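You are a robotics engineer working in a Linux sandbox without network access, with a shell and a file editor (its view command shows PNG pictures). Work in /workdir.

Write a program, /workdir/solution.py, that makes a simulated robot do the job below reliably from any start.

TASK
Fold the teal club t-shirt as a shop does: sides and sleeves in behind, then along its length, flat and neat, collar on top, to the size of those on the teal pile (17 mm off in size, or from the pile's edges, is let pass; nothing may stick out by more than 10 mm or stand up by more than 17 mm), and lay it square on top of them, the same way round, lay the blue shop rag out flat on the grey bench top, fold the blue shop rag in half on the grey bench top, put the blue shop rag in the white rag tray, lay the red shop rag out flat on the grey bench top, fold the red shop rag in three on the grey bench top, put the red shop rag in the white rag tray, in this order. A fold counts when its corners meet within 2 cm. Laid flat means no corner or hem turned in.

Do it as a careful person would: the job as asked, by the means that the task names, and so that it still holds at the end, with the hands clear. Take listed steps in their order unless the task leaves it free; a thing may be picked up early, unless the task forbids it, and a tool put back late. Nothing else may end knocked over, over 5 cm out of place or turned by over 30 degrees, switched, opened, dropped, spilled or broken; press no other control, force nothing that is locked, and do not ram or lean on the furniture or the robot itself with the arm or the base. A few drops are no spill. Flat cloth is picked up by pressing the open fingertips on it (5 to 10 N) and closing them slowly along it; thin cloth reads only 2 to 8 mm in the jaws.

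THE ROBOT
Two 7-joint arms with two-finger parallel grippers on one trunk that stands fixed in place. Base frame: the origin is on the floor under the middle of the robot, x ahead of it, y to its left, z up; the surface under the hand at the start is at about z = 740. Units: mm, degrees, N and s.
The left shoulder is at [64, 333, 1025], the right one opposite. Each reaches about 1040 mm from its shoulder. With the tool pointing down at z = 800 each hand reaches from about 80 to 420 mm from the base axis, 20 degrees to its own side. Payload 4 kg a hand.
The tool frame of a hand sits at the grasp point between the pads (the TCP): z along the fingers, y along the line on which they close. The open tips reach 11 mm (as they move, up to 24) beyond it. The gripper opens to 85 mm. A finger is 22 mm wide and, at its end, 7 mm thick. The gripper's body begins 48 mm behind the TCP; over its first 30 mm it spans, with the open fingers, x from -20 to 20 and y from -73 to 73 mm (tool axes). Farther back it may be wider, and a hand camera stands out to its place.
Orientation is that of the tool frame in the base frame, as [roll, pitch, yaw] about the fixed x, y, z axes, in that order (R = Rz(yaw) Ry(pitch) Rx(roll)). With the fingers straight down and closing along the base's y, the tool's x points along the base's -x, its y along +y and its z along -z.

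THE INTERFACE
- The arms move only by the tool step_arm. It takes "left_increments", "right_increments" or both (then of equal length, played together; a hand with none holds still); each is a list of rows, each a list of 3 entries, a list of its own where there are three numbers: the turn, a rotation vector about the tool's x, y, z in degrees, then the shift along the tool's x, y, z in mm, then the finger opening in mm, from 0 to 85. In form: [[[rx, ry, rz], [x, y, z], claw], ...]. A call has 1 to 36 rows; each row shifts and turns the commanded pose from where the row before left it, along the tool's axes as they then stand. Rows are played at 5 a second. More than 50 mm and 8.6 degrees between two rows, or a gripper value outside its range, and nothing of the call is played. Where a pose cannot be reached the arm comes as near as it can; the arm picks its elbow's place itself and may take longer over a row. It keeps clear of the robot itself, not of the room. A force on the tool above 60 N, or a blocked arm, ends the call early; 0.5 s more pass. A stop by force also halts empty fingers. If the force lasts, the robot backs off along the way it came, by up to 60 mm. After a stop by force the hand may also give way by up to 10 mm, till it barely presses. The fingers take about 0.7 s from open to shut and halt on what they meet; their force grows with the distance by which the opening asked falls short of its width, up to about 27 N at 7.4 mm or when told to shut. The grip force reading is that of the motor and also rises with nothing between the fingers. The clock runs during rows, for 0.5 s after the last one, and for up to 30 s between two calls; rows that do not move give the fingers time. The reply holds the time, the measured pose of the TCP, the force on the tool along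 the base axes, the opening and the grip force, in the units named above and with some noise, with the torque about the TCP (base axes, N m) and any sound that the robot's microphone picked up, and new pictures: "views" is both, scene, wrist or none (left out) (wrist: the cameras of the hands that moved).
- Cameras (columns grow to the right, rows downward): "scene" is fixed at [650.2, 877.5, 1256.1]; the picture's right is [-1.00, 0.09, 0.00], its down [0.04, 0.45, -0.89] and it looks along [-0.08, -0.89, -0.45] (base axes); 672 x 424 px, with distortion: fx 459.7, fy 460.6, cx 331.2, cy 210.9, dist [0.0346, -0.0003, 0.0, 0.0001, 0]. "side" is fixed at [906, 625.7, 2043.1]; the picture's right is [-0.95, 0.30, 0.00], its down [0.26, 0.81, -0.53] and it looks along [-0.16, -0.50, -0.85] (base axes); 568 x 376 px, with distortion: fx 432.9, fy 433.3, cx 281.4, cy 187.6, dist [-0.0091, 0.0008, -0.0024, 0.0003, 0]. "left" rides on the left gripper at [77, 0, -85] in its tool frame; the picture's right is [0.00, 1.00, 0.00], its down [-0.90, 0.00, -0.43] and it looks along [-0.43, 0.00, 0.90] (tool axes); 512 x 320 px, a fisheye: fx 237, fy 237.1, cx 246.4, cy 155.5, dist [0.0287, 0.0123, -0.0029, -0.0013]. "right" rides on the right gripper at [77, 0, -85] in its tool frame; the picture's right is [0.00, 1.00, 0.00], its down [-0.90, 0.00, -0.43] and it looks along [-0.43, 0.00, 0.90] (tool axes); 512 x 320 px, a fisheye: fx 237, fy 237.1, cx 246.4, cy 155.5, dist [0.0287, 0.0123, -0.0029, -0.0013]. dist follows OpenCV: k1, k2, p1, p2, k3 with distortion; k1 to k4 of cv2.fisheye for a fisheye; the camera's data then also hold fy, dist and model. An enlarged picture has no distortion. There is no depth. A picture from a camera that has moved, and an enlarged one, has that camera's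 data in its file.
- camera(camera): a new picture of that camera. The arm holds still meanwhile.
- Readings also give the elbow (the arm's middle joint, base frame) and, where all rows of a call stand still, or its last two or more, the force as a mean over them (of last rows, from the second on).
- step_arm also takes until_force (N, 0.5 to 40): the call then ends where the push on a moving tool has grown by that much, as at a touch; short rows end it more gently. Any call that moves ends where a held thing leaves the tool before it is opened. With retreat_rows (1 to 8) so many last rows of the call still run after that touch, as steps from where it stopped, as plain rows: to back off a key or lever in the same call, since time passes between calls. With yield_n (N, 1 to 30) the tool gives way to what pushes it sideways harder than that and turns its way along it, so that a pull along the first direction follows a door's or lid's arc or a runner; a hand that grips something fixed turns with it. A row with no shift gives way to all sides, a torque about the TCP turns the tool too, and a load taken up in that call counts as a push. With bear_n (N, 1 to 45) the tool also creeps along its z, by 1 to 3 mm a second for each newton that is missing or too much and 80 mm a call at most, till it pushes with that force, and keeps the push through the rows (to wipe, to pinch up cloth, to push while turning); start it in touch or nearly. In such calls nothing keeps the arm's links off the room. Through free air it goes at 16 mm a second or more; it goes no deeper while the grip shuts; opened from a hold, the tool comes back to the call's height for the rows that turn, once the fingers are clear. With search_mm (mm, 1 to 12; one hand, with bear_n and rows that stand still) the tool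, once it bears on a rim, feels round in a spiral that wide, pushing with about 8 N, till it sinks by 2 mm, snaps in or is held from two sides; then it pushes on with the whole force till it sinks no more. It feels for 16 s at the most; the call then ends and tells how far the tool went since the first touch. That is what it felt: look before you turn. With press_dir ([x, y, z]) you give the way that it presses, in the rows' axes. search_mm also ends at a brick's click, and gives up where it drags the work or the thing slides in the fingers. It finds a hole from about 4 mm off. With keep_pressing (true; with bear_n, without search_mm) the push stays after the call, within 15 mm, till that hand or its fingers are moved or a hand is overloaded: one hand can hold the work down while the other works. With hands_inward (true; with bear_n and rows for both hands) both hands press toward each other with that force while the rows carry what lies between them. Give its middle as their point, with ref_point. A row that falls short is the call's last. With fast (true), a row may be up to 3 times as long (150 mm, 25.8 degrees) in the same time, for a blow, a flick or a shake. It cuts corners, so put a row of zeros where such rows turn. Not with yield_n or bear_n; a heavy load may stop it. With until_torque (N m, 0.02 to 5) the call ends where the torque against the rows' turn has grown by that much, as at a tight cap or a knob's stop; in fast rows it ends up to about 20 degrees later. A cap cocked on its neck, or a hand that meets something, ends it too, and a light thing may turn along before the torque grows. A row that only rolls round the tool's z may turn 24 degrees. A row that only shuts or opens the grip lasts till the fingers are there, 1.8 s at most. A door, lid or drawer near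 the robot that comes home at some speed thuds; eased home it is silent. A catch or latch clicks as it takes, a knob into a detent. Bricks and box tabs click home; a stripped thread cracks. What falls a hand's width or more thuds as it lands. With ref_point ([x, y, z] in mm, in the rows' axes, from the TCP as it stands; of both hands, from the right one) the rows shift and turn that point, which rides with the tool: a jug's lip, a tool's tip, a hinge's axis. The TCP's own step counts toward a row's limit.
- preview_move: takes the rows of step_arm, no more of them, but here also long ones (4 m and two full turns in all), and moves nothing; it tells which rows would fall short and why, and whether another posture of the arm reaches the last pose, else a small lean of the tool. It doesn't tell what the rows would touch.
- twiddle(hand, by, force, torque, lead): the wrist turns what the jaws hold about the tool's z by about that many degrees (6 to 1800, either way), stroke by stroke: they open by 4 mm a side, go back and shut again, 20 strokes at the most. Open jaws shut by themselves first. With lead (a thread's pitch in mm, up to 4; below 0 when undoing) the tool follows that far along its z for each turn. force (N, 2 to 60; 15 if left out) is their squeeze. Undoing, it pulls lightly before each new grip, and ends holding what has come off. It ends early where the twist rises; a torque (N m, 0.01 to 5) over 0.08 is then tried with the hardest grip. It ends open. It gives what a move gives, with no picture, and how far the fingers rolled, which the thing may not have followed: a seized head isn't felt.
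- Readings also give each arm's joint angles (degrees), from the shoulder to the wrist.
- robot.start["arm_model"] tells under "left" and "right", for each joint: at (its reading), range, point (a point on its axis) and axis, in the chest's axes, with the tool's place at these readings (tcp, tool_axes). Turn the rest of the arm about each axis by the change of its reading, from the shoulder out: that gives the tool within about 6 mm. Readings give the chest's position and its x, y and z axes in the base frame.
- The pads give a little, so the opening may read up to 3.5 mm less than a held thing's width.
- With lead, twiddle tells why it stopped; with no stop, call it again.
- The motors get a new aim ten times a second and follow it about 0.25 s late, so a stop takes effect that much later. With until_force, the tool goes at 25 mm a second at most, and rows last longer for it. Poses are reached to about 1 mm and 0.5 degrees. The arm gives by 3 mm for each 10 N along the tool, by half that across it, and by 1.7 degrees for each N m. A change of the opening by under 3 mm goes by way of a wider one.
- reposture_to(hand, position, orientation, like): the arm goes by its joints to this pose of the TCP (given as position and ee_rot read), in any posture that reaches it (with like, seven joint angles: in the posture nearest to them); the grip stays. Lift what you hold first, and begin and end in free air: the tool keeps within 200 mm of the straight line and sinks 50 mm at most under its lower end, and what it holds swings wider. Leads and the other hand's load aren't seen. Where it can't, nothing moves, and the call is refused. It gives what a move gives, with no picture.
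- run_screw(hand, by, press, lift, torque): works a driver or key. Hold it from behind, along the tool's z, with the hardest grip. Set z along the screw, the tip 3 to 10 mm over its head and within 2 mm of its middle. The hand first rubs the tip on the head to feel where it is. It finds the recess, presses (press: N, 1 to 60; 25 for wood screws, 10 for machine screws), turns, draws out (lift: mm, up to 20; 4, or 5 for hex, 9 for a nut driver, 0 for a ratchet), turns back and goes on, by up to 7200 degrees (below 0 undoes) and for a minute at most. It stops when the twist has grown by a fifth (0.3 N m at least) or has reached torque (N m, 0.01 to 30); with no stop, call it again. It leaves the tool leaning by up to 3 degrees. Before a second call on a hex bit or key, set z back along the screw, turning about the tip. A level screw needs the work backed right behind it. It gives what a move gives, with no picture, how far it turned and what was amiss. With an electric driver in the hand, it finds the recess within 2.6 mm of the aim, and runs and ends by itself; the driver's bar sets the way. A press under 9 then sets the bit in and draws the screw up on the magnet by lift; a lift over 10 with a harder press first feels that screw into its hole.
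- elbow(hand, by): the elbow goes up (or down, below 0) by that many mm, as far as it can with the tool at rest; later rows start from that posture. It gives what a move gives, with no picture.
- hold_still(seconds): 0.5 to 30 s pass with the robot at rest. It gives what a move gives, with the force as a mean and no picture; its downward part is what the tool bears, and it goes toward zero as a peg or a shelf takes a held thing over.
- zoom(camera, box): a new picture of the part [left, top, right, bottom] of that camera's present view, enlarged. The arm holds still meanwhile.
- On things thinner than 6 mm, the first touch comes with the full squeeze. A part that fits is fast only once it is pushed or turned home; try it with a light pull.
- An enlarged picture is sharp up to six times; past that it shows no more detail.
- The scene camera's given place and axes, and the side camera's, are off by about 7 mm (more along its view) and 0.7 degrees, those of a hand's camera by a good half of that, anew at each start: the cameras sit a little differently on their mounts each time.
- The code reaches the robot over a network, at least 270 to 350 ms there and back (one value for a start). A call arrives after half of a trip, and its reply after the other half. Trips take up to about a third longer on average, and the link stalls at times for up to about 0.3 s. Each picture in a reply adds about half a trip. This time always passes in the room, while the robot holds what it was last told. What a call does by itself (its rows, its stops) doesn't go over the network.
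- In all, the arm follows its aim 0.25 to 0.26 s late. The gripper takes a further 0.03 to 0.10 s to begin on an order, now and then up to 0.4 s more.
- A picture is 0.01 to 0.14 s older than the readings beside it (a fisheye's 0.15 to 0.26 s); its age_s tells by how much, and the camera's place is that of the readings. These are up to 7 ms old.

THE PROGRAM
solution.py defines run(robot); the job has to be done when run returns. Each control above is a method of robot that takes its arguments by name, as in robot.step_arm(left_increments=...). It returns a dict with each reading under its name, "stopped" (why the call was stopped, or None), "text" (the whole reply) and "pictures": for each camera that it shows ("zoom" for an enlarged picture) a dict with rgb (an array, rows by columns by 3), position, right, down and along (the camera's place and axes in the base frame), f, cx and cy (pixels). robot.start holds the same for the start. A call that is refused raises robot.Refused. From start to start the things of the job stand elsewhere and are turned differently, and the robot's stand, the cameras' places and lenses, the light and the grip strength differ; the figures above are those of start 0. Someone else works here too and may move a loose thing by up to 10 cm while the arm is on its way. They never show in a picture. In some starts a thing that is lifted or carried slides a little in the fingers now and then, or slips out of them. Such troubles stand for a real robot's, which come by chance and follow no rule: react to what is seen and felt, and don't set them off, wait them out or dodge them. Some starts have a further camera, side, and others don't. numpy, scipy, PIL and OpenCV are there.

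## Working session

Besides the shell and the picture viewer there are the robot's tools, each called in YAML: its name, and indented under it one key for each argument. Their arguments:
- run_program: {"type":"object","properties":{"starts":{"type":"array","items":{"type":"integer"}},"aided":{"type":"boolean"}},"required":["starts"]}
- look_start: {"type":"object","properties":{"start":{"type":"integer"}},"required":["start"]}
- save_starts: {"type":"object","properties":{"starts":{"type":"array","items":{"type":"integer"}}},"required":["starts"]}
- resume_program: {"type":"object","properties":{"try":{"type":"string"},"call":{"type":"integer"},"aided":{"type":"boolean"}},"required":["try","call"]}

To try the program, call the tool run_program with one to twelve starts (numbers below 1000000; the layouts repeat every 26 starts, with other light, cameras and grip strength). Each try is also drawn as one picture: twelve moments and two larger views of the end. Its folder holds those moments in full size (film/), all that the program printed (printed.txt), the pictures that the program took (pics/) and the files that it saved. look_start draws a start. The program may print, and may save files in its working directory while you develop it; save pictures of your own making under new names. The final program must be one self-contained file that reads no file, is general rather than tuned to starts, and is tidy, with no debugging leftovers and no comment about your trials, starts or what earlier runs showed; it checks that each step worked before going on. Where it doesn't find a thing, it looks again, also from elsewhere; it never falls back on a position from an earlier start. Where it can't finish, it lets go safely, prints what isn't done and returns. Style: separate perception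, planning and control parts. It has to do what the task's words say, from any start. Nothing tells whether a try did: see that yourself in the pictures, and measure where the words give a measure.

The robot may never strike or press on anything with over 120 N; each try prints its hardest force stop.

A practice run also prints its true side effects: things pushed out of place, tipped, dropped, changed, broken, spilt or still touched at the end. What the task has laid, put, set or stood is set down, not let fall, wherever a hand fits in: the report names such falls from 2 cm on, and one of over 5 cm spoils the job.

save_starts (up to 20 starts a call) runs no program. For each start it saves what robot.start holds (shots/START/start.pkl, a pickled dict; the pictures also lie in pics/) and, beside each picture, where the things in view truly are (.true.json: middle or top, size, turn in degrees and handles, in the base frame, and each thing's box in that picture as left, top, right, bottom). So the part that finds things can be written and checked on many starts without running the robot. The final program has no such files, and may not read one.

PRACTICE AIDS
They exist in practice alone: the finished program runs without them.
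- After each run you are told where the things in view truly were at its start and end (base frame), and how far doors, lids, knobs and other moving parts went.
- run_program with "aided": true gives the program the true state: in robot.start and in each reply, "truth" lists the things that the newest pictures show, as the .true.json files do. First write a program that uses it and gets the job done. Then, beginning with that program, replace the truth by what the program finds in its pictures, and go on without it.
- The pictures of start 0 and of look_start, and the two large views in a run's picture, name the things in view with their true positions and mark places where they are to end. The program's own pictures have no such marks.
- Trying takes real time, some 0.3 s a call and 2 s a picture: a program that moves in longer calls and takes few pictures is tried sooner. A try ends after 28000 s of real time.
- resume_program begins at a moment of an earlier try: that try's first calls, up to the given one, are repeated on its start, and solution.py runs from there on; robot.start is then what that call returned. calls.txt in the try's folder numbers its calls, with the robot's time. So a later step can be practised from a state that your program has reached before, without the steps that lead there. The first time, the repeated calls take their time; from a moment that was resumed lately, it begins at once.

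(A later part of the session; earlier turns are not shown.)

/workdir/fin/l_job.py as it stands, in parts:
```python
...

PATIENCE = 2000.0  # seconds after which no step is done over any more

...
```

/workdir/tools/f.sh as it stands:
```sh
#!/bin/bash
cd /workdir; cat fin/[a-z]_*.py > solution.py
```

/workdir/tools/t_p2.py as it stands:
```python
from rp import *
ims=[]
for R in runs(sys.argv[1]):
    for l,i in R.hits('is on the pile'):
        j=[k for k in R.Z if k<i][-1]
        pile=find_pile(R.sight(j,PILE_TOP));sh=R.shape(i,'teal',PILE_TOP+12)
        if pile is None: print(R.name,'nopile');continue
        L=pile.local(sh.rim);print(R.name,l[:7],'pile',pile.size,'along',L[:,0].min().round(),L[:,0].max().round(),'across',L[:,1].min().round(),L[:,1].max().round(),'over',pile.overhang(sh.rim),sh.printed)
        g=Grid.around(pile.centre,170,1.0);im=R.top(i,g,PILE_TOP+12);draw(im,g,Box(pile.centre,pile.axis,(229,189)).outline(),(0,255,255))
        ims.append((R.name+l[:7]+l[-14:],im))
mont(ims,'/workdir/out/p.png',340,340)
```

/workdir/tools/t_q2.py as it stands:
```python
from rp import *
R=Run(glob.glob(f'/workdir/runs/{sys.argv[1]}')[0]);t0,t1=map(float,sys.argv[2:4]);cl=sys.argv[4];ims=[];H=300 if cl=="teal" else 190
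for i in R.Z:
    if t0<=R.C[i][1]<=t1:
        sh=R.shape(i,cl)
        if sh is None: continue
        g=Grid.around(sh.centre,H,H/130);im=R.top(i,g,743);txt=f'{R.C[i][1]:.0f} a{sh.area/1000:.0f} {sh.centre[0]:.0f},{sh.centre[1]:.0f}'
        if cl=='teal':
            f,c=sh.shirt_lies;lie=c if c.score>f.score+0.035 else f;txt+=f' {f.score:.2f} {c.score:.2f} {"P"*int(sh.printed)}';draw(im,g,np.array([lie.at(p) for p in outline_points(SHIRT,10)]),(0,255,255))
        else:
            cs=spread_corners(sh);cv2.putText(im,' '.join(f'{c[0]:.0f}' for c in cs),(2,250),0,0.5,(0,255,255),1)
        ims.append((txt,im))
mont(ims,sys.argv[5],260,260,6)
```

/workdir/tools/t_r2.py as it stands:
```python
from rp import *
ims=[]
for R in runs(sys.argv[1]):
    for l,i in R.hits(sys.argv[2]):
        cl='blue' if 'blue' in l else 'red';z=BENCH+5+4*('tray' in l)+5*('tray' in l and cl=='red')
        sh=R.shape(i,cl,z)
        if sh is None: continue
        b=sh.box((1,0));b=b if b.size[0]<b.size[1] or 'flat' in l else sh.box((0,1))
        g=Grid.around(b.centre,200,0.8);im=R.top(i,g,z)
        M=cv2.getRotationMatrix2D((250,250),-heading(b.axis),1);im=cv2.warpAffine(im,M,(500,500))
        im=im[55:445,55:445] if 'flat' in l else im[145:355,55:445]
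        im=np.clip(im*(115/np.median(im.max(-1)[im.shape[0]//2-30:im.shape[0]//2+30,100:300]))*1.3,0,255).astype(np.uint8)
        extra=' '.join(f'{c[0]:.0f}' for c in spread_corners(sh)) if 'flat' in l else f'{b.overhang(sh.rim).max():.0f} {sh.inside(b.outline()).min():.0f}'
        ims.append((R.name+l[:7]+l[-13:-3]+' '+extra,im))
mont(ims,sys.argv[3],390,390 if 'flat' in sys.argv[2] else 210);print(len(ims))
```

run_program:
  starts: [134,136,138,140,143,145,147,149,152,155]

```text
start 134: the program ran to its end; ended at 720 s after 224 calls; force stops 0; side effects: none; picture: runs/073_start134/film.png
truly, at the start (base frame, mm): teal club t-shirt middle [421.0, 124.0, 772.0], its own corners (two of the hem, then the upper outer ends) [[415.0, 203.0, 741.0], [425.0, 131.0, 741.0], [324.0, 72.0, 741.0], [497.0, 181.0, 741.0]], the middle of its top edge [401.0, 40.0, 745.0], 20% lying open; blue shop rag middle [630.0, 497.0, 758.0], its own corners [[679.0, 425.0, 741.0], [665.0, 538.0, 741.0], [532.0, 527.0, 772.0], [555.0, 397.0, 741.0]], 29% lying open; grey bench top top [610.0, 90.0, 740.0], turned -90.0 degrees; white rag tray top [315.0, -295.0, 744.0], turned -92.0 degrees; red shop rag middle [587.0, -344.0, 761.0], its own corners [[574.0, -344.0, 741.0], [520.0, -306.0, 761.0], [517.0, -348.0, 768.0], [705.0, -403.0, 752.0]], 22% lying open; white rag tray middle [315.0, -295.0, 754.0], turned -92.0 degrees
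truly, at the end (base frame, mm): teal club t-shirt middle [413.0, 505.0, 793.0], its own corners (two of the hem, then the upper outer ends) [[487.0, 557.0, 786.0], [514.0, 449.0, 786.0], [451.0, 520.0, 786.0], [471.0, 455.0, 797.0]], the middle of its top edge [529.0, 538.0, 783.0], 29% lying open; blue shop rag middle [303.0, -289.0, 746.0], its own corners [[230.0, -424.0, 745.0], [245.0, -153.0, 745.0], [247.0, -146.0, 749.0], [239.0, -412.0, 764.0]], 52% lying open; grey bench top top [610.0, 90.0, 740.0], turned -90.0 degrees; white rag tray top [315.0, -295.0, 744.0], turned -92.0 degrees; red shop rag middle [310.0, -292.0, 752.0], its own corners [[345.0, -430.0, 748.0], [267.0, -425.0, 759.0], [279.0, -152.0, 767.0], [354.0, -157.0, 748.0]], 34% lying open; white rag tray middle [315.0, -295.0, 754.0], turned -92.0 degrees; folded club t-shirt middle [418.0, 511.0, 771.0], turned -83.0 degrees; folded club t-shirt middle [430.0, 520.0, 750.0], turned -86.0 degrees
  188 s  the t-shirt lies flat: 426 x 319 mm
  242 s  the t-shirt has its sides folded in: 422 x 175 mm
  272 s  the t-shirt is folded: 224 x 187 mm
  331 s  the t-shirt is on the pile: 245 x 202 mm
  472 s  the blue rag lies flat: 271 x 274 mm
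  497 s  the blue rag is folded: 137 x 278 mm
  536 s  the blue rag is in the tray: 135 x 275 mm
  630 s  the red rag lies flat: 273 x 274 mm
  652 s  the red rag is folded: 98 x 279 mm
  671 s  the fingers did not get the fold
  677 s  the red rag is folded: 98 x 277 mm
  719 s  the red rag is in the tray: 83 x 277 mm
  719 s  all is done

start 136: the program ran to its end; ended at 1898 s after 695 calls; force stops 0; side effects: none; picture: runs/073_start136/film.png
truly, at the start (base frame, mm): teal club t-shirt middle [389.0, 127.0, 772.0], its own corners (two of the hem, then the upper outer ends) [[378.0, 205.0, 741.0], [392.0, 134.0, 741.0], [294.0, 71.0, 741.0], [461.0, 187.0, 741.0]], the middle of its top edge [372.0, 42.0, 745.0], 20% lying open; blue shop rag middle [631.0, 498.0, 758.0], its own corners [[678.0, 425.0, 741.0], [665.0, 538.0, 741.0], [534.0, 521.0, 772.0], [555.0, 398.0, 741.0]], 30% lying open; grey bench top top [610.0, 90.0, 740.0], turned -90.0 degrees; white rag tray top [337.0, -314.0, 744.0], turned -95.0 degrees; red shop rag middle [587.0, -344.0, 761.0], its own corners [[574.0, -344.0, 741.0], [520.0, -306.0, 761.0], [517.0, -348.0, 768.0], [705.0, -403.0, 752.0]], 22% lying open; white rag tray middle [337.0, -314.0, 754.0], turned -95.0 degrees
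truly, at the end (base frame, mm): teal club t-shirt middle [428.0, 508.0, 793.0], its own corners (two of the hem, then the upper outer ends) [[527.0, 584.0, 782.0], [515.0, 469.0, 785.0], [479.0, 547.0, 791.0], [497.0, 472.0, 797.0]], the middle of its top edge [540.0, 514.0, 775.0], 29% lying open; blue shop rag middle [327.0, -315.0, 746.0], its own corners [[276.0, -172.0, 745.0], [251.0, -443.0, 751.0], [251.0, -445.0, 752.0], [278.0, -175.0, 747.0]], 52% lying open; grey bench top top [610.0, 90.0, 740.0], turned -90.0 degrees; white rag tray top [344.0, -315.0, 744.0], turned -97.0 degrees; red shop rag middle [340.0, -313.0, 750.0], its own corners [[368.0, -453.0, 748.0], [387.0, -179.0, 747.0], [319.0, -176.0, 754.0], [297.0, -439.0, 763.0]], 37% lying open; white rag tray middle [344.0, -315.0, 754.0], turned -97.0 degrees; folded club t-shirt middle [420.0, 504.0, 771.0], turned -85.0 degrees; folded club t-shirt middle [432.0, 511.0, 750.0], turned -88.0 degrees
  230 s  the t-shirt lies flat: 419 x 359 mm
  274 s  the t-shirt has its sides folded in: 427 x 167 mm
  311 s  the t-shirt is folded: 221 x 170 mm
  383 s  the t-shirt is on the pile: 235 x 206 mm
  497 s  the blue rag lies flat: 273 x 273 mm
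  526 s  the blue rag is folded: 137 x 274 mm
  564 s  the blue rag is in the tray: 135 x 272 mm
 1836 s  the red rag lies flat: 272 x 274 mm
 1862 s  the red rag is folded: 96 x 275 mm
 1897 s  the red rag is in the tray: 91 x 273 mm
 1897 s  all is done

start 138: the program ran to its end; ended at 2206 s after 650 calls; force stops 0; side effects: none; picture: runs/073_start138/film.png
truly, at the start (base frame, mm): teal club t-shirt middle [430.0, 137.0, 772.0], its own corners (two of the hem, then the upper outer ends) [[429.0, 216.0, 741.0], [434.0, 143.0, 741.0], [330.0, 91.0, 741.0], [509.0, 189.0, 741.0]], the middle of its top edge [405.0, 54.0, 745.0], 21% lying open; blue shop rag middle [636.0, 496.0, 765.0], its own corners [[679.0, 426.0, 741.0], [665.0, 538.0, 741.0], [529.0, 528.0, 786.0], [575.0, 390.0, 750.0]], 27% lying open; grey bench top top [610.0, 90.0, 740.0], turned -90.0 degrees; white rag tray top [328.0, -214.0, 744.0], turned 87.0 degrees; red shop rag middle [587.0, -344.0, 761.0], its own corners [[574.0, -344.0, 741.0], [520.0, -306.0, 761.0], [517.0, -348.0, 768.0], [705.0, -403.0, 752.0]], 22% lying open; white rag tray middle [328.0, -214.0, 754.0], turned 87.0 degrees
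truly, at the end (base frame, mm): teal club t-shirt middle [472.0, 481.0, 794.0], its own corners (two of the hem, then the upper outer ends) [[542.0, 499.0, 795.0], [539.0, 396.0, 787.0], [508.0, 482.0, 786.0], [523.0, 475.0, 796.0]], the middle of its top edge [585.0, 495.0, 776.0], 28% lying open; blue shop rag middle [289.0, -224.0, 747.0], its own corners [[226.0, -92.0, 762.0], [220.0, -95.0, 756.0], [236.0, -368.0, 747.0], [237.0, -361.0, 748.0]], 51% lying open; grey bench top top [610.0, 90.0, 740.0], turned -90.0 degrees; white rag tray top [298.0, -225.0, 744.0], turned 94.0 degrees; red shop rag middle [624.0, 60.0, 742.0], its own corners [[763.0, -75.0, 741.0], [495.0, -81.0, 746.0], [482.0, 192.0, 741.0], [749.0, 188.0, 745.0]], 98% lying open; white rag tray middle [298.0, -225.0, 754.0], turned 94.0 degrees; folded club t-shirt middle [465.0, 476.0, 771.0], turned -91.0 degrees; folded club t-shirt middle [476.0, 479.0, 750.0], turned -93.0 degrees
  222 s  the t-shirt lies flat: 417 x 324 mm
  274 s  the t-shirt has its sides folded in: 424 x 171 mm
  274 s  the t-shirt's sides are not folded neatly
  515 s  the t-shirt lies flat: 417 x 351 mm
  583 s  the t-shirt has its sides folded in: 425 x 158 mm
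  620 s  the t-shirt is folded: 227 x 177 mm
  625 s  the hands cannot turn the t-shirt
  834 s  the t-shirt lies flat: 419 x 323 mm
  887 s  the t-shirt has its sides folded in: 424 x 173 mm
  925 s  the t-shirt is folded: 220 x 183 mm
  985 s  the t-shirt is on the pile: 231 x 202 mm
 1090 s  the fingers are empty
 1220 s  the blue rag lies flat: 272 x 272 mm
 1244 s  the blue rag is folded: 138 x 277 mm
 1265 s  the fingers did not get the fold
 1273 s  the blue rag is folded: 137 x 274 mm
 1295 s  the fingers did not get the fold
 1303 s  the blue rag is folded: 138 x 274 mm
 1324 s  the fingers did not get the fold
 1331 s  the blue rag is folded: 138 x 273 mm
 1354 s  the fingers did not get the fold
 1361 s  the blue rag is folded: 136 x 271 mm
 1382 s  the fingers did not get the fold
 1390 s  the blue rag is folded: 137 x 270 mm
 1411 s  the fingers did not get the fold
 1419 s  the blue rag is folded: 136 x 272 mm
 1419 s  the blue rag cannot be picked up
 1733 s  the blue rag lies flat: 272 x 274 mm
 1757 s  the blue rag is folded: 137 x 276 mm
 1800 s  the blue rag is in the tray: 134 x 274 mm
 1989 s  the red rag lies flat: 273 x 275 mm
 2009 s  the red rag is folded: 98 x 278 mm
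 2019 s  the hands cannot put the red rag in the tray
 2069 s  the red rag lies flat: 273 x 273 mm
 2069 s  the hands cannot fold the red rag
 2134 s  the red rag lies flat: 270 x 273 mm
 2134 s  the hands cannot fold the red rag
 2206 s  the red rag does not come to lie flat
 2206 s  not done: the blue rag does not lie neatly in the tray; the red rag is not folded and put away

start 140: the program ran to its end; ended at 1704 s after 512 calls; force stops 0; side effects: none; picture: runs/073_start140/film.png
truly, at the start (base frame, mm): teal club t-shirt middle [393.0, 90.0, 772.0], its own corners (two of the hem, then the upper outer ends) [[376.0, 167.0, 741.0], [395.0, 97.0, 741.0], [303.0, 26.0, 741.0], [460.0, 155.0, 741.0]], the middle of its top edge [383.0, 3.0, 745.0], 20% lying open; blue shop rag middle [630.0, 498.0, 758.0], its own corners [[679.0, 426.0, 741.0], [665.0, 538.0, 741.0], [534.0, 519.0, 772.0], [557.0, 398.0, 741.0]], 29% lying open; grey bench top top [610.0, 90.0, 740.0], turned -90.0 degrees; white rag tray top [331.0, -306.0, 744.0], turned -84.0 degrees; red shop rag middle [587.0, -344.0, 761.0], its own corners [[575.0, -344.0, 741.0], [520.0, -306.0, 761.0], [517.0, -348.0, 768.0], [706.0, -402.0, 752.0]], 22% lying open; white rag tray middle [331.0, -306.0, 754.0], turned -84.0 degrees
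truly, at the end (base frame, mm): teal club t-shirt middle [413.0, 546.0, 793.0], its own corners (two of the hem, then the upper outer ends) [[496.0, 571.0, 783.0], [467.0, 480.0, 786.0], [456.0, 569.0, 790.0], [476.0, 501.0, 790.0]], the middle of its top edge [538.0, 540.0, 784.0], 30% lying open; blue shop rag middle [328.0, -302.0, 746.0], its own corners [[264.0, -163.0, 750.0], [263.0, -173.0, 754.0], [272.0, -444.0, 753.0], [302.0, -391.0, 747.0]], 52% lying open; grey bench top top [610.0, 90.0, 740.0], turned -90.0 degrees; white rag tray top [331.0, -306.0, 744.0], turned -84.0 degrees; red shop rag middle [337.0, -305.0, 753.0], its own corners [[392.0, -182.0, 771.0], [382.0, -449.0, 753.0], [313.0, -433.0, 781.0], [303.0, -174.0, 760.0]], 36% lying open; white rag tray middle [331.0, -306.0, 754.0], turned -84.0 degrees; folded club t-shirt middle [420.0, 539.0, 771.0], turned -97.0 degrees; folded club t-shirt middle [430.0, 535.0, 750.0], turned -100.0 degrees
  198 s  the t-shirt lies flat: 425 x 314 mm
  260 s  the t-shirt has its sides folded in: 426 x 174 mm
  307 s  the t-shirt is folded: 217 x 186 mm
  373 s  the t-shirt is on the pile: 240 x 210 mm
  373 s  the t-shirt does not lie square on the pile
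  551 s  the t-shirt lies flat: 419 x 359 mm
  609 s  the t-shirt has its sides folded in: 431 x 174 mm
  640 s  the t-shirt is folded: 227 x 179 mm
  701 s  the t-shirt is on the pile: 247 x 202 mm
 1059 s  the fingers are empty
 1096 s  the blue rag lies flat: 270 x 270 mm
 1123 s  the blue rag is folded: 136 x 272 mm
 1167 s  the blue rag is in the tray: 134 x 273 mm
 1167 s  the blue rag does not lie neatly in the tray
 1242 s  the blue rag lies flat: 266 x 271 mm
 1266 s  the blue rag is folded: 136 x 278 mm
 1308 s  the blue rag is in the tray: 135 x 275 mm
 1606 s  the red rag lies flat: 273 x 275 mm
 1633 s  the red rag is folded: 94 x 275 mm
 1653 s  the fingers did not get the fold
 1659 s  the red rag is folded: 94 x 276 mm
 1702 s  the red rag is in the tray: 94 x 277 mm
 1702 s  all is done

start 143: the program ran to its end; ended at 2097 s after 713 calls; force stops 0; side effects: none; picture: runs/073_start143/film.png
truly, at the start (base frame, mm): teal club t-shirt middle [419.0, 102.0, 772.0], its own corners (two of the hem, then the upper outer ends) [[420.0, 182.0, 741.0], [423.0, 109.0, 741.0], [317.0, 60.0, 741.0], [499.0, 152.0, 741.0]], the middle of its top edge [391.0, 20.0, 745.0], 20% lying open; blue shop rag middle [630.0, 448.0, 758.0], its own corners [[680.0, 376.0, 741.0], [665.0, 488.0, 741.0], [525.0, 462.0, 748.0], [553.0, 350.0, 741.0]], 28% lying open; grey bench top top [610.0, 40.0, 740.0], turned -90.0 degrees; white rag tray top [335.0, -355.0, 744.0], turned 86.0 degrees; red shop rag middle [587.0, -394.0, 761.0], its own corners [[574.0, -394.0, 741.0], [520.0, -356.0, 761.0], [517.0, -398.0, 768.0], [705.0, -453.0, 752.0]], 22% lying open; white rag tray middle [335.0, -355.0, 754.0], turned 86.0 degrees
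truly, at the end (base frame, mm): teal club t-shirt middle [384.0, 490.0, 792.0], its own corners (two of the hem, then the upper outer ends) [[466.0, 564.0, 788.0], [491.0, 466.0, 793.0], [411.0, 513.0, 786.0], [413.0, 441.0, 802.0]], the middle of its top edge [485.0, 539.0, 783.0], 29% lying open; blue shop rag middle [325.0, -352.0, 746.0], its own corners [[280.0, -206.0, 745.0], [246.0, -477.0, 745.0], [247.0, -479.0, 746.0], [277.0, -216.0, 747.0]], 52% lying open; grey bench top top [610.0, 40.0, 740.0], turned -90.0 degrees; white rag tray top [335.0, -355.0, 744.0], turned 86.0 degrees; red shop rag middle [333.0, -354.0, 751.0], its own corners [[360.0, -494.0, 749.0], [393.0, -225.0, 753.0], [316.0, -216.0, 772.0], [287.0, -482.0, 765.0]], 35% lying open; white rag tray middle [335.0, -355.0, 754.0], turned 86.0 degrees; folded club t-shirt middle [399.0, 486.0, 771.0], turned -73.0 degrees; folded club t-shirt middle [408.0, 497.0, 750.0], turned -75.0 degrees
  182 s  the t-shirt lies flat: 422 x 324 mm
  229 s  the t-shirt has its sides folded in: 430 x 175 mm
  264 s  the t-shirt is folded: 216 x 188 mm
  324 s  the t-shirt is on the pile: 234 x 208 mm
 1056 s  the blue rag lies flat: 274 x 274 mm
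 1084 s  the blue rag is folded: 137 x 278 mm
 1126 s  the blue rag is in the tray: 135 x 277 mm
 1232 s  the fingers are empty
 1241 s  the red rag lies flat: 270 x 274 mm
 1267 s  the red rag is folded: 91 x 282 mm
 1267 s  the red rag is not folded neatly
 1337 s  the red rag lies flat: 265 x 277 mm
 1347 s  the fingers did not get the fold
 1383 s  the red rag lies flat: 272 x 275 mm
 1403 s  the red rag is folded: 94 x 279 mm
 1446 s  the red rag is in the tray: 96 x 282 mm
 1446 s  the red rag does not lie neatly in the tray
 1479 s  the blue rag is in the tray: 135 x 276 mm
 2030 s  the red rag lies flat: 272 x 274 mm
 2050 s  the red rag is folded: 99 x 275 mm
 2096 s  the red rag is in the tray: 87 x 276 mm
 2096 s  all is done

start 145: the program ran to its end; ended at 760 s after 236 calls; force stops 0; side effects: none; picture: runs/073_start145/film.png
truly, at the start (base frame, mm): teal club t-shirt middle [393.0, 112.0, 772.0], its own corners (two of the hem, then the upper outer ends) [[373.0, 189.0, 741.0], [395.0, 119.0, 741.0], [306.0, 44.0, 741.0], [457.0, 181.0, 741.0]], the middle of its top edge [387.0, 25.0, 745.0], 20% lying open; blue shop rag middle [639.0, 495.0, 767.0], its own corners [[680.0, 426.0, 743.0], [665.0, 538.0, 741.0], [528.0, 517.0, 782.0], [576.0, 401.0, 743.0]], 26% lying open; grey bench top top [610.0, 90.0, 740.0], turned -90.0 degrees; white rag tray top [343.0, -280.0, 744.0], turned -90.0 degrees; red shop rag middle [587.0, -344.0, 761.0], its own corners [[575.0, -344.0, 741.0], [520.0, -306.0, 761.0], [517.0, -348.0, 768.0], [706.0, -402.0, 752.0]], 22% lying open; white rag tray middle [343.0, -280.0, 754.0], turned -90.0 degrees
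truly, at the end (base frame, mm): teal club t-shirt middle [504.0, 536.0, 794.0], its own corners (two of the hem, then the upper outer ends) [[603.0, 584.0, 783.0], [582.0, 494.0, 784.0], [536.0, 553.0, 792.0], [541.0, 495.0, 803.0]], the middle of its top edge [621.0, 543.0, 775.0], 28% lying open; blue shop rag middle [329.0, -279.0, 746.0], its own corners [[266.0, -144.0, 747.0], [266.0, -414.0, 747.0], [266.0, -419.0, 745.0], [265.0, -143.0, 745.0]], 51% lying open; grey bench top top [610.0, 90.0, 740.0], turned -90.0 degrees; white rag tray top [344.0, -280.0, 744.0], turned -90.0 degrees; red shop rag middle [341.0, -281.0, 751.0], its own corners [[321.0, -141.0, 751.0], [305.0, -415.0, 766.0], [387.0, -414.0, 748.0], [377.0, -143.0, 748.0]], 37% lying open; white rag tray middle [344.0, -280.0, 754.0], turned -90.0 degrees; folded club t-shirt middle [498.0, 536.0, 771.0], turned -94.0 degrees; folded club t-shirt middle [508.0, 535.0, 750.0], turned -97.0 degrees
  173 s  the t-shirt lies flat: 398 x 319 mm
  217 s  the t-shirt has its sides folded in: 407 x 161 mm
  258 s  the t-shirt is folded: 219 x 168 mm
  330 s  the t-shirt is on the pile: 236 x 195 mm
  485 s  the blue rag lies flat: 273 x 268 mm
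  514 s  the blue rag is folded: 136 x 271 mm
  559 s  the blue rag is in the tray: 136 x 271 mm
  691 s  the red rag lies flat: 273 x 275 mm
  714 s  the red rag is folded: 97 x 280 mm
  758 s  the red rag is in the tray: 86 x 279 mm
  758 s  all is done

start 147: the program ran to its end; ended at 902 s after 279 calls; force stops 0; side effects: none; picture: runs/073_start147/film.png
truly, at the start (base frame, mm): teal club t-shirt middle [441.0, 135.0, 772.0], its own corners (two of the hem, then the upper outer ends) [[437.0, 214.0, 741.0], [445.0, 142.0, 741.0], [343.0, 86.0, 741.0], [518.0, 190.0, 741.0]], the middle of its top edge [419.0, 51.0, 745.0], 20% lying open; blue shop rag middle [633.0, 496.0, 759.0], its own corners [[682.0, 425.0, 743.0], [665.0, 538.0, 741.0], [537.0, 529.0, 783.0], [553.0, 402.0, 741.0]], 28% lying open; grey bench top top [610.0, 90.0, 740.0], turned -90.0 degrees; white rag tray top [313.0, -314.0, 744.0], turned -93.0 degrees; red shop rag middle [587.0, -344.0, 761.0], its own corners [[575.0, -344.0, 741.0], [520.0, -306.0, 761.0], [517.0, -348.0, 768.0], [706.0, -402.0, 752.0]], 22% lying open; white rag tray middle [313.0, -314.0, 754.0], turned -93.0 degrees
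truly, at the end (base frame, mm): teal club t-shirt middle [434.0, 505.0, 793.0], its own corners (two of the hem, then the upper outer ends) [[524.0, 530.0, 790.0], [535.0, 452.0, 788.0], [472.0, 536.0, 796.0], [489.0, 454.0, 798.0]], the middle of its top edge [542.0, 533.0, 779.0], 28% lying open; blue shop rag middle [304.0, -316.0, 746.0], its own corners [[223.0, -447.0, 745.0], [223.0, -443.0, 746.0], [263.0, -173.0, 761.0], [263.0, -179.0, 755.0]], 52% lying open; grey bench top top [610.0, 90.0, 740.0], turned -90.0 degrees; white rag tray top [314.0, -320.0, 744.0], turned -94.0 degrees; red shop rag middle [316.0, -317.0, 751.0], its own corners [[337.0, -457.0, 749.0], [266.0, -448.0, 757.0], [294.0, -176.0, 755.0], [371.0, -184.0, 749.0]], 36% lying open; white rag tray middle [314.0, -320.0, 754.0], turned -94.0 degrees; folded club t-shirt middle [428.0, 510.0, 771.0], turned -85.0 degrees; folded club t-shirt middle [440.0, 517.0, 750.0], turned -88.0 degrees
  233 s  the t-shirt lies flat: 414 x 321 mm
  286 s  the t-shirt has its sides folded in: 425 x 172 mm
  322 s  the t-shirt is folded: 221 x 179 mm
  392 s  the t-shirt is on the pile: 232 x 207 mm
  481 s  the fingers are empty
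  627 s  the blue rag lies flat: 272 x 274 mm
  653 s  the blue rag is folded: 138 x 278 mm
  697 s  the blue rag is in the tray: 135 x 275 mm
  807 s  the red rag lies flat: 273 x 274 mm
  830 s  the red rag is folded: 96 x 278 mm
  851 s  the fingers did not get the fold
  858 s  the red rag is folded: 97 x 276 mm
  901 s  the red rag is in the tray: 88 x 276 mm
  901 s  all is done

start 149: the program ran to its end; ended at 822 s after 263 calls; force stops 0; side effects: none; picture: runs/073_start149/film.png
truly, at the start (base frame, mm): teal club t-shirt middle [409.0, 120.0, 772.0], its own corners (two of the hem, then the upper outer ends) [[398.0, 198.0, 741.0], [412.0, 127.0, 741.0], [314.0, 63.0, 741.0], [481.0, 180.0, 741.0]], the middle of its top edge [392.0, 35.0, 745.0], 21% lying open; blue shop rag middle [630.0, 498.0, 758.0], its own corners [[679.0, 425.0, 742.0], [665.0, 538.0, 741.0], [531.0, 528.0, 759.0], [562.0, 396.0, 741.0]], 29% lying open; grey bench top top [610.0, 90.0, 740.0], turned -90.0 degrees; white rag tray top [340.0, -200.0, 744.0], turned -91.0 degrees; red shop rag middle [587.0, -344.0, 761.0], its own corners [[575.0, -344.0, 741.0], [520.0, -306.0, 761.0], [517.0, -348.0, 768.0], [706.0, -402.0, 752.0]], 22% lying open; white rag tray middle [340.0, -200.0, 754.0], turned -91.0 degrees
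truly, at the end (base frame, mm): teal club t-shirt middle [400.0, 480.0, 794.0], its own corners (two of the hem, then the upper outer ends) [[493.0, 489.0, 783.0], [447.0, 402.0, 783.0], [447.0, 487.0, 787.0], [408.0, 447.0, 803.0]], the middle of its top edge [517.0, 449.0, 781.0], 28% lying open; blue shop rag middle [327.0, -194.0, 746.0], its own corners [[269.0, -57.0, 764.0], [262.0, -61.0, 745.0], [264.0, -331.0, 745.0], [263.0, -323.0, 747.0]], 53% lying open; grey bench top top [610.0, 90.0, 740.0], turned -90.0 degrees; white rag tray top [340.0, -200.0, 744.0], turned -91.0 degrees; red shop rag middle [339.0, -199.0, 750.0], its own corners [[373.0, -64.0, 749.0], [307.0, -62.0, 757.0], [304.0, -332.0, 765.0], [377.0, -339.0, 750.0]], 37% lying open; white rag tray middle [340.0, -200.0, 754.0], turned -91.0 degrees; folded club t-shirt middle [406.0, 483.0, 771.0], turned -107.0 degrees; folded club t-shirt middle [416.0, 484.0, 750.0], turned -109.0 degrees
  161 s  the t-shirt lies flat: 414 x 321 mm
  226 s  the t-shirt has its sides folded in: 421 x 172 mm
  259 s  the t-shirt is folded: 224 x 176 mm
  320 s  the t-shirt is on the pile: 242 x 194 mm
  565 s  the blue rag lies flat: 273 x 276 mm
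  594 s  the blue rag is folded: 138 x 278 mm
  636 s  the blue rag is in the tray: 135 x 275 mm
  755 s  the red rag lies flat: 272 x 275 mm
  776 s  the red rag is folded: 95 x 276 mm
  820 s  the red rag is in the tray: 89 x 274 mm
  820 s  all is done

start 152: the program ran to its end; ended at 1693 s after 519 calls; force stops 0; side effects: none; picture: runs/073_start152/film.png
truly, at the start (base frame, mm): teal club t-shirt middle [458.0, 96.0, 772.0], its own corners (two of the hem, then the upper outer ends) [[453.0, 175.0, 741.0], [462.0, 103.0, 741.0], [360.0, 46.0, 741.0], [535.0, 152.0, 741.0]], the middle of its top edge [437.0, 12.0, 745.0], 20% lying open; blue shop rag middle [632.0, 448.0, 759.0], its own corners [[680.0, 375.0, 741.0], [665.0, 488.0, 741.0], [530.0, 474.0, 782.0], [557.0, 349.0, 741.0]], 29% lying open; grey bench top top [610.0, 40.0, 740.0], turned -90.0 degrees; white rag tray top [314.0, -374.0, 744.0], turned -91.0 degrees; red shop rag middle [587.0, -394.0, 761.0], its own corners [[575.0, -394.0, 741.0], [521.0, -356.0, 761.0], [517.0, -398.0, 768.0], [706.0, -452.0, 752.0]], 22% lying open; white rag tray middle [314.0, -374.0, 754.0], turned -91.0 degrees
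truly, at the end (base frame, mm): teal club t-shirt middle [435.0, 478.0, 798.0], its own corners (two of the hem, then the upper outer ends) [[501.0, 488.0, 783.0], [527.0, 396.0, 788.0], [480.0, 504.0, 795.0], [454.0, 411.0, 797.0]], the middle of its top edge [545.0, 475.0, 782.0], 23% lying open; blue shop rag middle [305.0, -365.0, 745.0], its own corners [[227.0, -499.0, 745.0], [251.0, -225.0, 745.0], [253.0, -221.0, 745.0], [229.0, -494.0, 747.0]], 53% lying open; grey bench top top [610.0, 40.0, 740.0], turned -90.0 degrees; white rag tray top [314.0, -374.0, 744.0], turned -91.0 degrees; red shop rag middle [315.0, -368.0, 750.0], its own corners [[340.0, -506.0, 748.0], [361.0, -231.0, 748.0], [284.0, -237.0, 761.0], [271.0, -500.0, 756.0]], 38% lying open; white rag tray middle [314.0, -374.0, 754.0], turned -91.0 degrees; folded club t-shirt middle [430.0, 480.0, 771.0], turned -93.0 degrees; folded club t-shirt middle [440.0, 479.0, 750.0], turned -96.0 degrees
  204 s  the t-shirt lies flat: 419 x 316 mm
  254 s  the t-shirt has its sides folded in: 422 x 174 mm
  293 s  the t-shirt is folded: 221 x 180 mm
  384 s  the t-shirt is on the pile: 247 x 201 mm
  384 s  the t-shirt does not lie square on the pile
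  605 s  the t-shirt lies flat: 418 x 319 mm
  649 s  the t-shirt has its sides folded in: 424 x 168 mm
  682 s  the t-shirt is folded: 220 x 167 mm
  741 s  the t-shirt is on the pile: 226 x 188 mm
  902 s  the blue rag lies flat: 270 x 269 mm
  929 s  the blue rag is folded: 132 x 268 mm
  929 s  the blue rag is not folded neatly
 1085 s  the fingers are empty
 1174 s  the blue rag lies flat: 273 x 275 mm
 1202 s  the blue rag is folded: 138 x 275 mm
 1239 s  the blue rag is in the tray: 135 x 275 mm
 1288 s  the fingers are empty
 1368 s  the red rag lies flat: 272 x 273 mm
 1394 s  the red rag is folded: 95 x 281 mm
 1394 s  the red rag is not folded neatly
 1522 s  the fingers are empty
 1577 s  the red rag lies flat: 274 x 274 mm
 1599 s  the red rag is folded: 97 x 273 mm
 1619 s  the fingers did not get the fold
 1627 s  the red rag is folded: 99 x 274 mm
 1641 s  the fingers did not get the fold
 1647 s  the red rag is folded: 98 x 273 mm
 1692 s  the red rag is in the tray: 95 x 276 mm
 1692 s  all is done

start 155: the program ran to its end; ended at 1557 s after 534 calls; force stops 0; side effects: none; picture: runs/073_start155/film.png
truly, at the start (base frame, mm): teal club t-shirt middle [413.0, 126.0, 772.0], its own corners (two of the hem, then the upper outer ends) [[400.0, 204.0, 741.0], [416.0, 133.0, 741.0], [319.0, 67.0, 741.0], [484.0, 188.0, 741.0]], the middle of its top edge [398.0, 41.0, 745.0], 20% lying open; blue shop rag middle [635.0, 498.0, 765.0], its own corners [[682.0, 424.0, 745.0], [664.0, 538.0, 741.0], [530.0, 516.0, 782.0], [553.0, 403.0, 741.0]], 28% lying open; grey bench top top [610.0, 90.0, 740.0], turned -90.0 degrees; white rag tray top [331.0, -310.0, 744.0], turned -81.0 degrees; red shop rag middle [587.0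, -344.0, 761.0], its own corners [[575.0, -344.0, 741.0], [520.0, -306.0, 761.0], [517.0, -348.0, 768.0], [706.0, -402.0, 752.0]], 22% lying open; white rag tray middle [331.0, -310.0, 754.0], turned -81.0 degrees
truly, at the end (base frame, mm): teal club t-shirt middle [451.0, 505.0, 794.0], its own corners (two of the hem, then the upper outer ends) [[511.0, 580.0, 785.0], [544.0, 515.0, 783.0], [462.0, 563.0, 793.0], [514.0, 482.0, 806.0]], the middle of its top edge [546.0, 575.0, 783.0], 27% lying open; blue shop rag middle [316.0, -308.0, 746.0], its own corners [[278.0, -455.0, 755.0], [228.0, -190.0, 747.0], [228.0, -182.0, 745.0], [275.0, -449.0, 745.0]], 53% lying open; grey bench top top [610.0, 90.0, 740.0], turned -90.0 degrees; white rag tray top [331.0, -310.0, 744.0], turned -81.0 degrees; red shop rag middle [330.0, -308.0, 752.0], its own corners [[387.0, -438.0, 748.0], [325.0, -440.0, 758.0], [278.0, -176.0, 771.0], [349.0, -166.0, 751.0]], 35% lying open; white rag tray middle [331.0, -310.0, 754.0], turned -81.0 degrees; folded club t-shirt middle [465.0, 509.0, 771.0], turned -60.0 degrees; folded club t-shirt middle [471.0, 514.0, 750.0], turned -63.0 degrees
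  236 s  the t-shirt lies flat: 416 x 324 mm
  285 s  the t-shirt has its sides folded in: 421 x 167 mm
  317 s  the t-shirt is folded: 219 x 169 mm
  374 s  the t-shirt is on the pile: 237 x 185 mm
  604 s  the blue rag lies flat: 273 x 273 mm
  628 s  the blue rag is folded: 135 x 276 mm
  670 s  the blue rag is in the tray: 136 x 276 mm
  727 s  the fingers are empty
 1079 s  the fingers are empty
 1488 s  the red rag lies flat: 271 x 273 mm
 1509 s  the red rag is folded: 97 x 277 mm
 1556 s  the red rag is in the tray: 86 x 278 mm
 1556 s  all is done
```

```bash
cd /workdir; cat out/m14.txt; cd tools; (python3 t_r2.py 073 'rag is in the tray' /workdir/out/tray.png & python3 t_p2.py 073; wait)
```

```text
  132 s  the t-shirt lies flat: 412 x 316 mm
  179 s  the t-shirt has its sides folded in: 417 x 170 mm
  202 s  the t-shirt is folded: 225 x 170 mm
  246 s  the t-shirt is folded: 230 x 172 mm
  302 s  the t-shirt is on the pile: 235 x 185 mm
  386 s  the blue rag lies flat: 272 x 272 mm
  410 s  the blue rag is folded: 136 x 270 mm
  449 s  the blue rag is in the tray: 136 x 272 mm
  534 s  the red rag lies flat: 272 x 272 mm
  554 s  the red rag is folded: 96 x 270 mm
  592 s  the red rag is in the tray: 94 x 273 mm
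  592 s  all is done
start 14 sim 593 s, real 144 s
134   331 s pile [214.8 178.6] along -119.0 125.0 across -104.0 98.0 over [17.8 14.9] True
136   383 s pile [213.7 178.8] along -109.0 126.0 across -103.0 103.0 over [19.1 14. ] True
138   985 s pile [214.2 178.4] along -107.0 124.0 across -102.0 101.0 over [16.5 13.1] True
140   373 s pile [213.9 178.8] along -113.0 128.0 across -94.0 116.0 over [20.9 26.7] True
140   701 s pile [214.5 178.5] along -122.0 124.0 across -91.0 110.0 over [16.4 20.5] True
143   324 s pile [217.  179.6] along -126.0 109.0 across -97.0 110.0 over [17.2 20.6] True
145   330 s pile [214.  178.8] along -108.0 128.0 across -94.0 100.0 over [20.6 10.9] True
147   392 s pile [214.7 178.8] along -109.0 124.0 across -108.0 99.0 over [16.8 18.7] True
149   320 s pile [216.9 179.3] along -119.0 123.0 across -101.0 93.0 over [14.3 11.4] True
152   384 s pile [214.2 178.3] along -135.0 113.0 across -89.0 111.0 over [28.3 22. ] True
152   741 s pile [214.2 178.8] along -103.0 123.0 across -94.0 95.0 over [15.9  5.5] True
155   374 s pile [216.  179.1] along -126.0 110.0 across -87.0 98.0 over [18.2  8.2] True
22
```

View /workdir/out/tray.png

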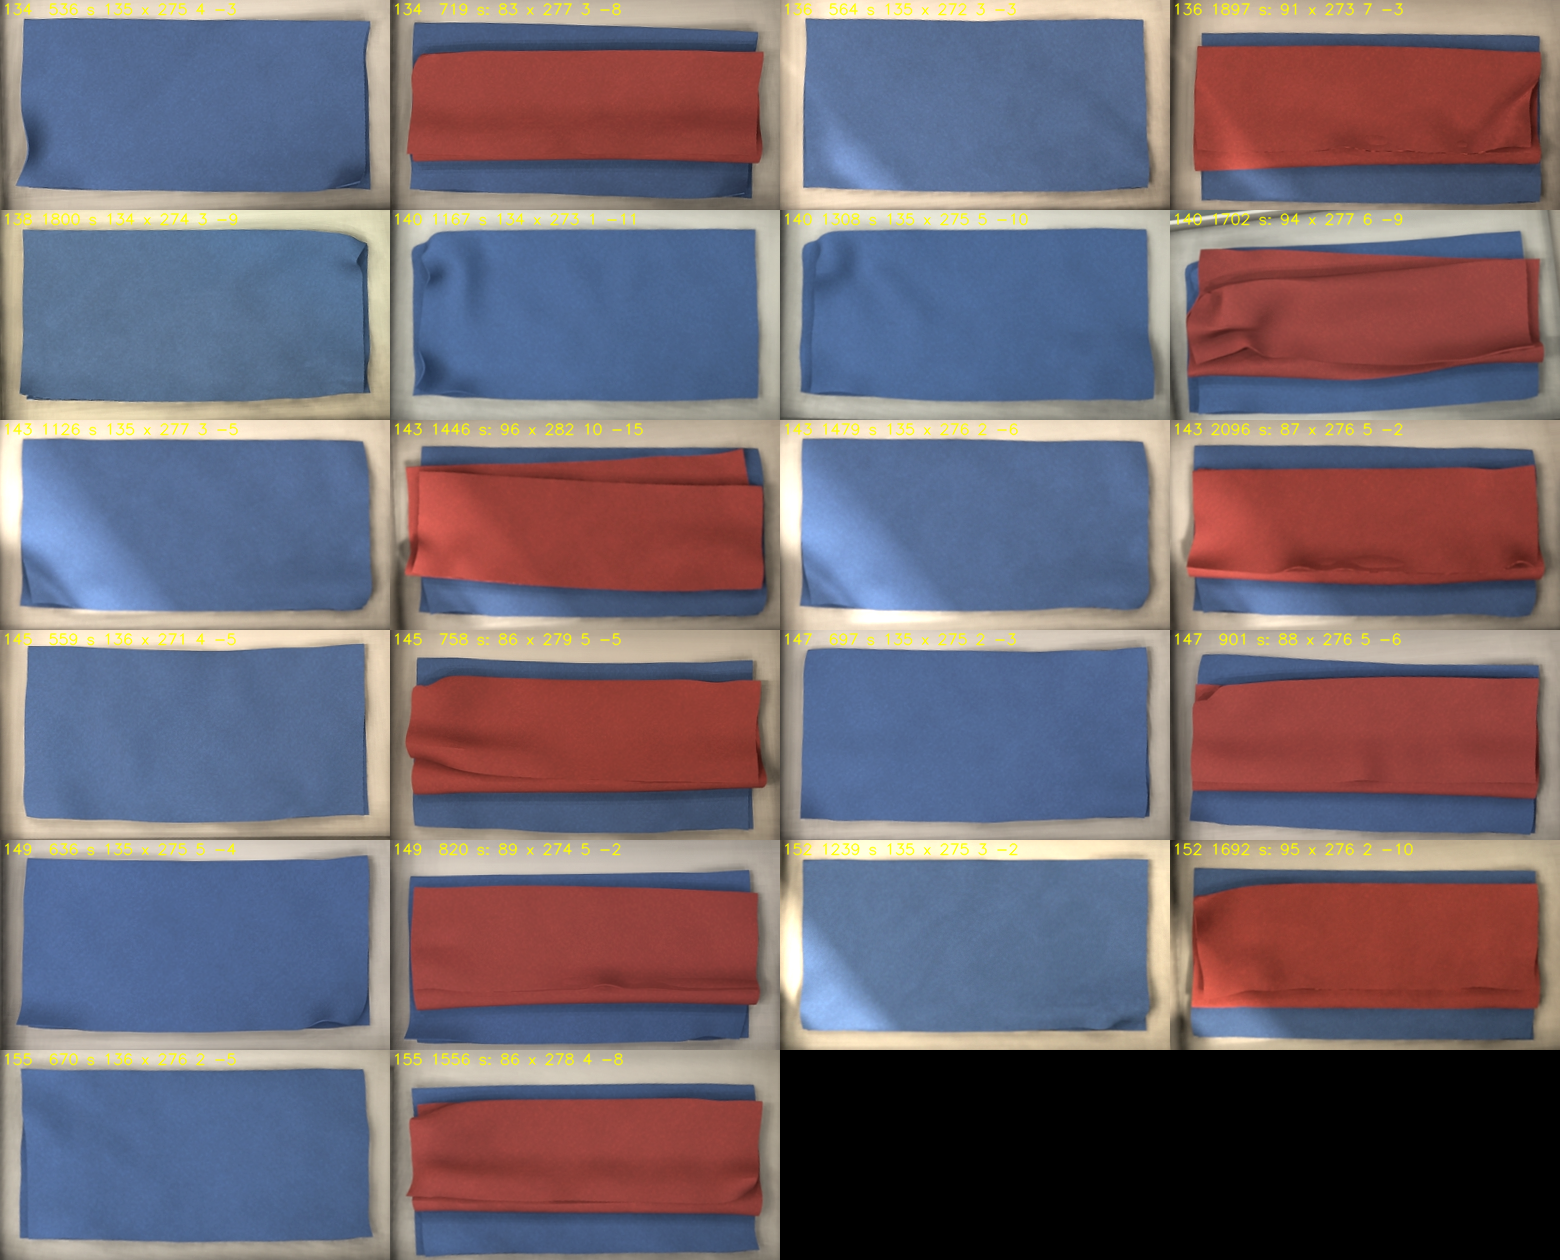

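View /workdir/out/p.png

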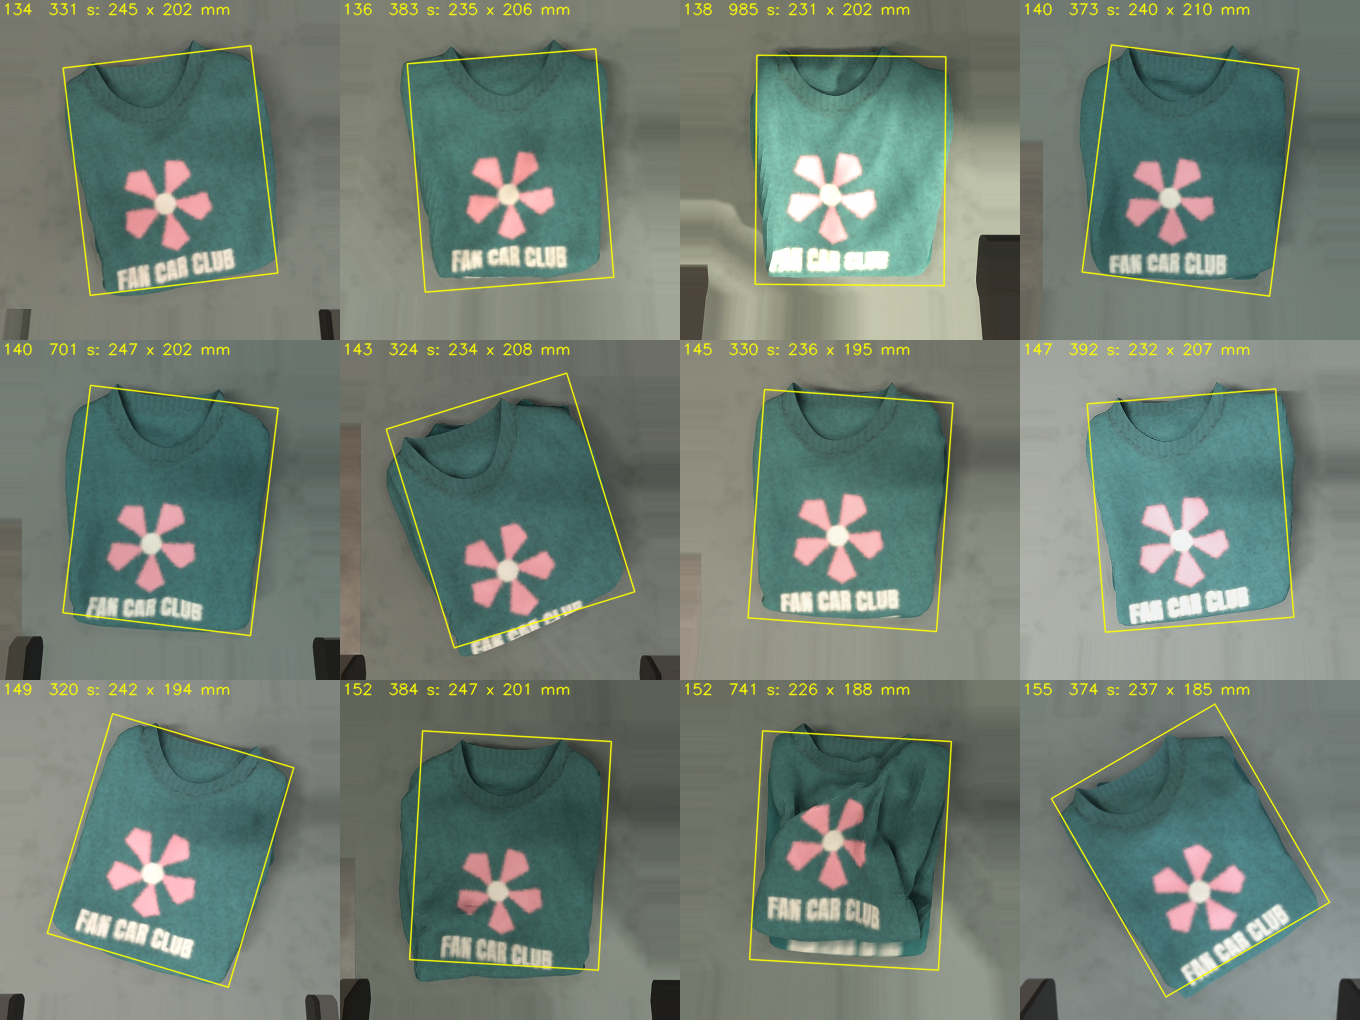

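```bash
cd /workdir; sed -i 's/^PATIENCE = 2000.0/PATIENCE = 4500.0/' fin/l_job.py; bash tools/f.sh; diff solution.py out/batch2_solution.py; cd tools; (python3 t_q2.py 073_start136 570 1840 red /workdir/out/q136.png & python3 t_q2.py 073_start143 330 1060 blue /workdir/out/q143.png; wait)
```

```text
2076c2076
< PATIENCE = 4500.0  # seconds after which no step is done over any more
---
> PATIENCE = 2000.0  # seconds after which no step is done over any more
```

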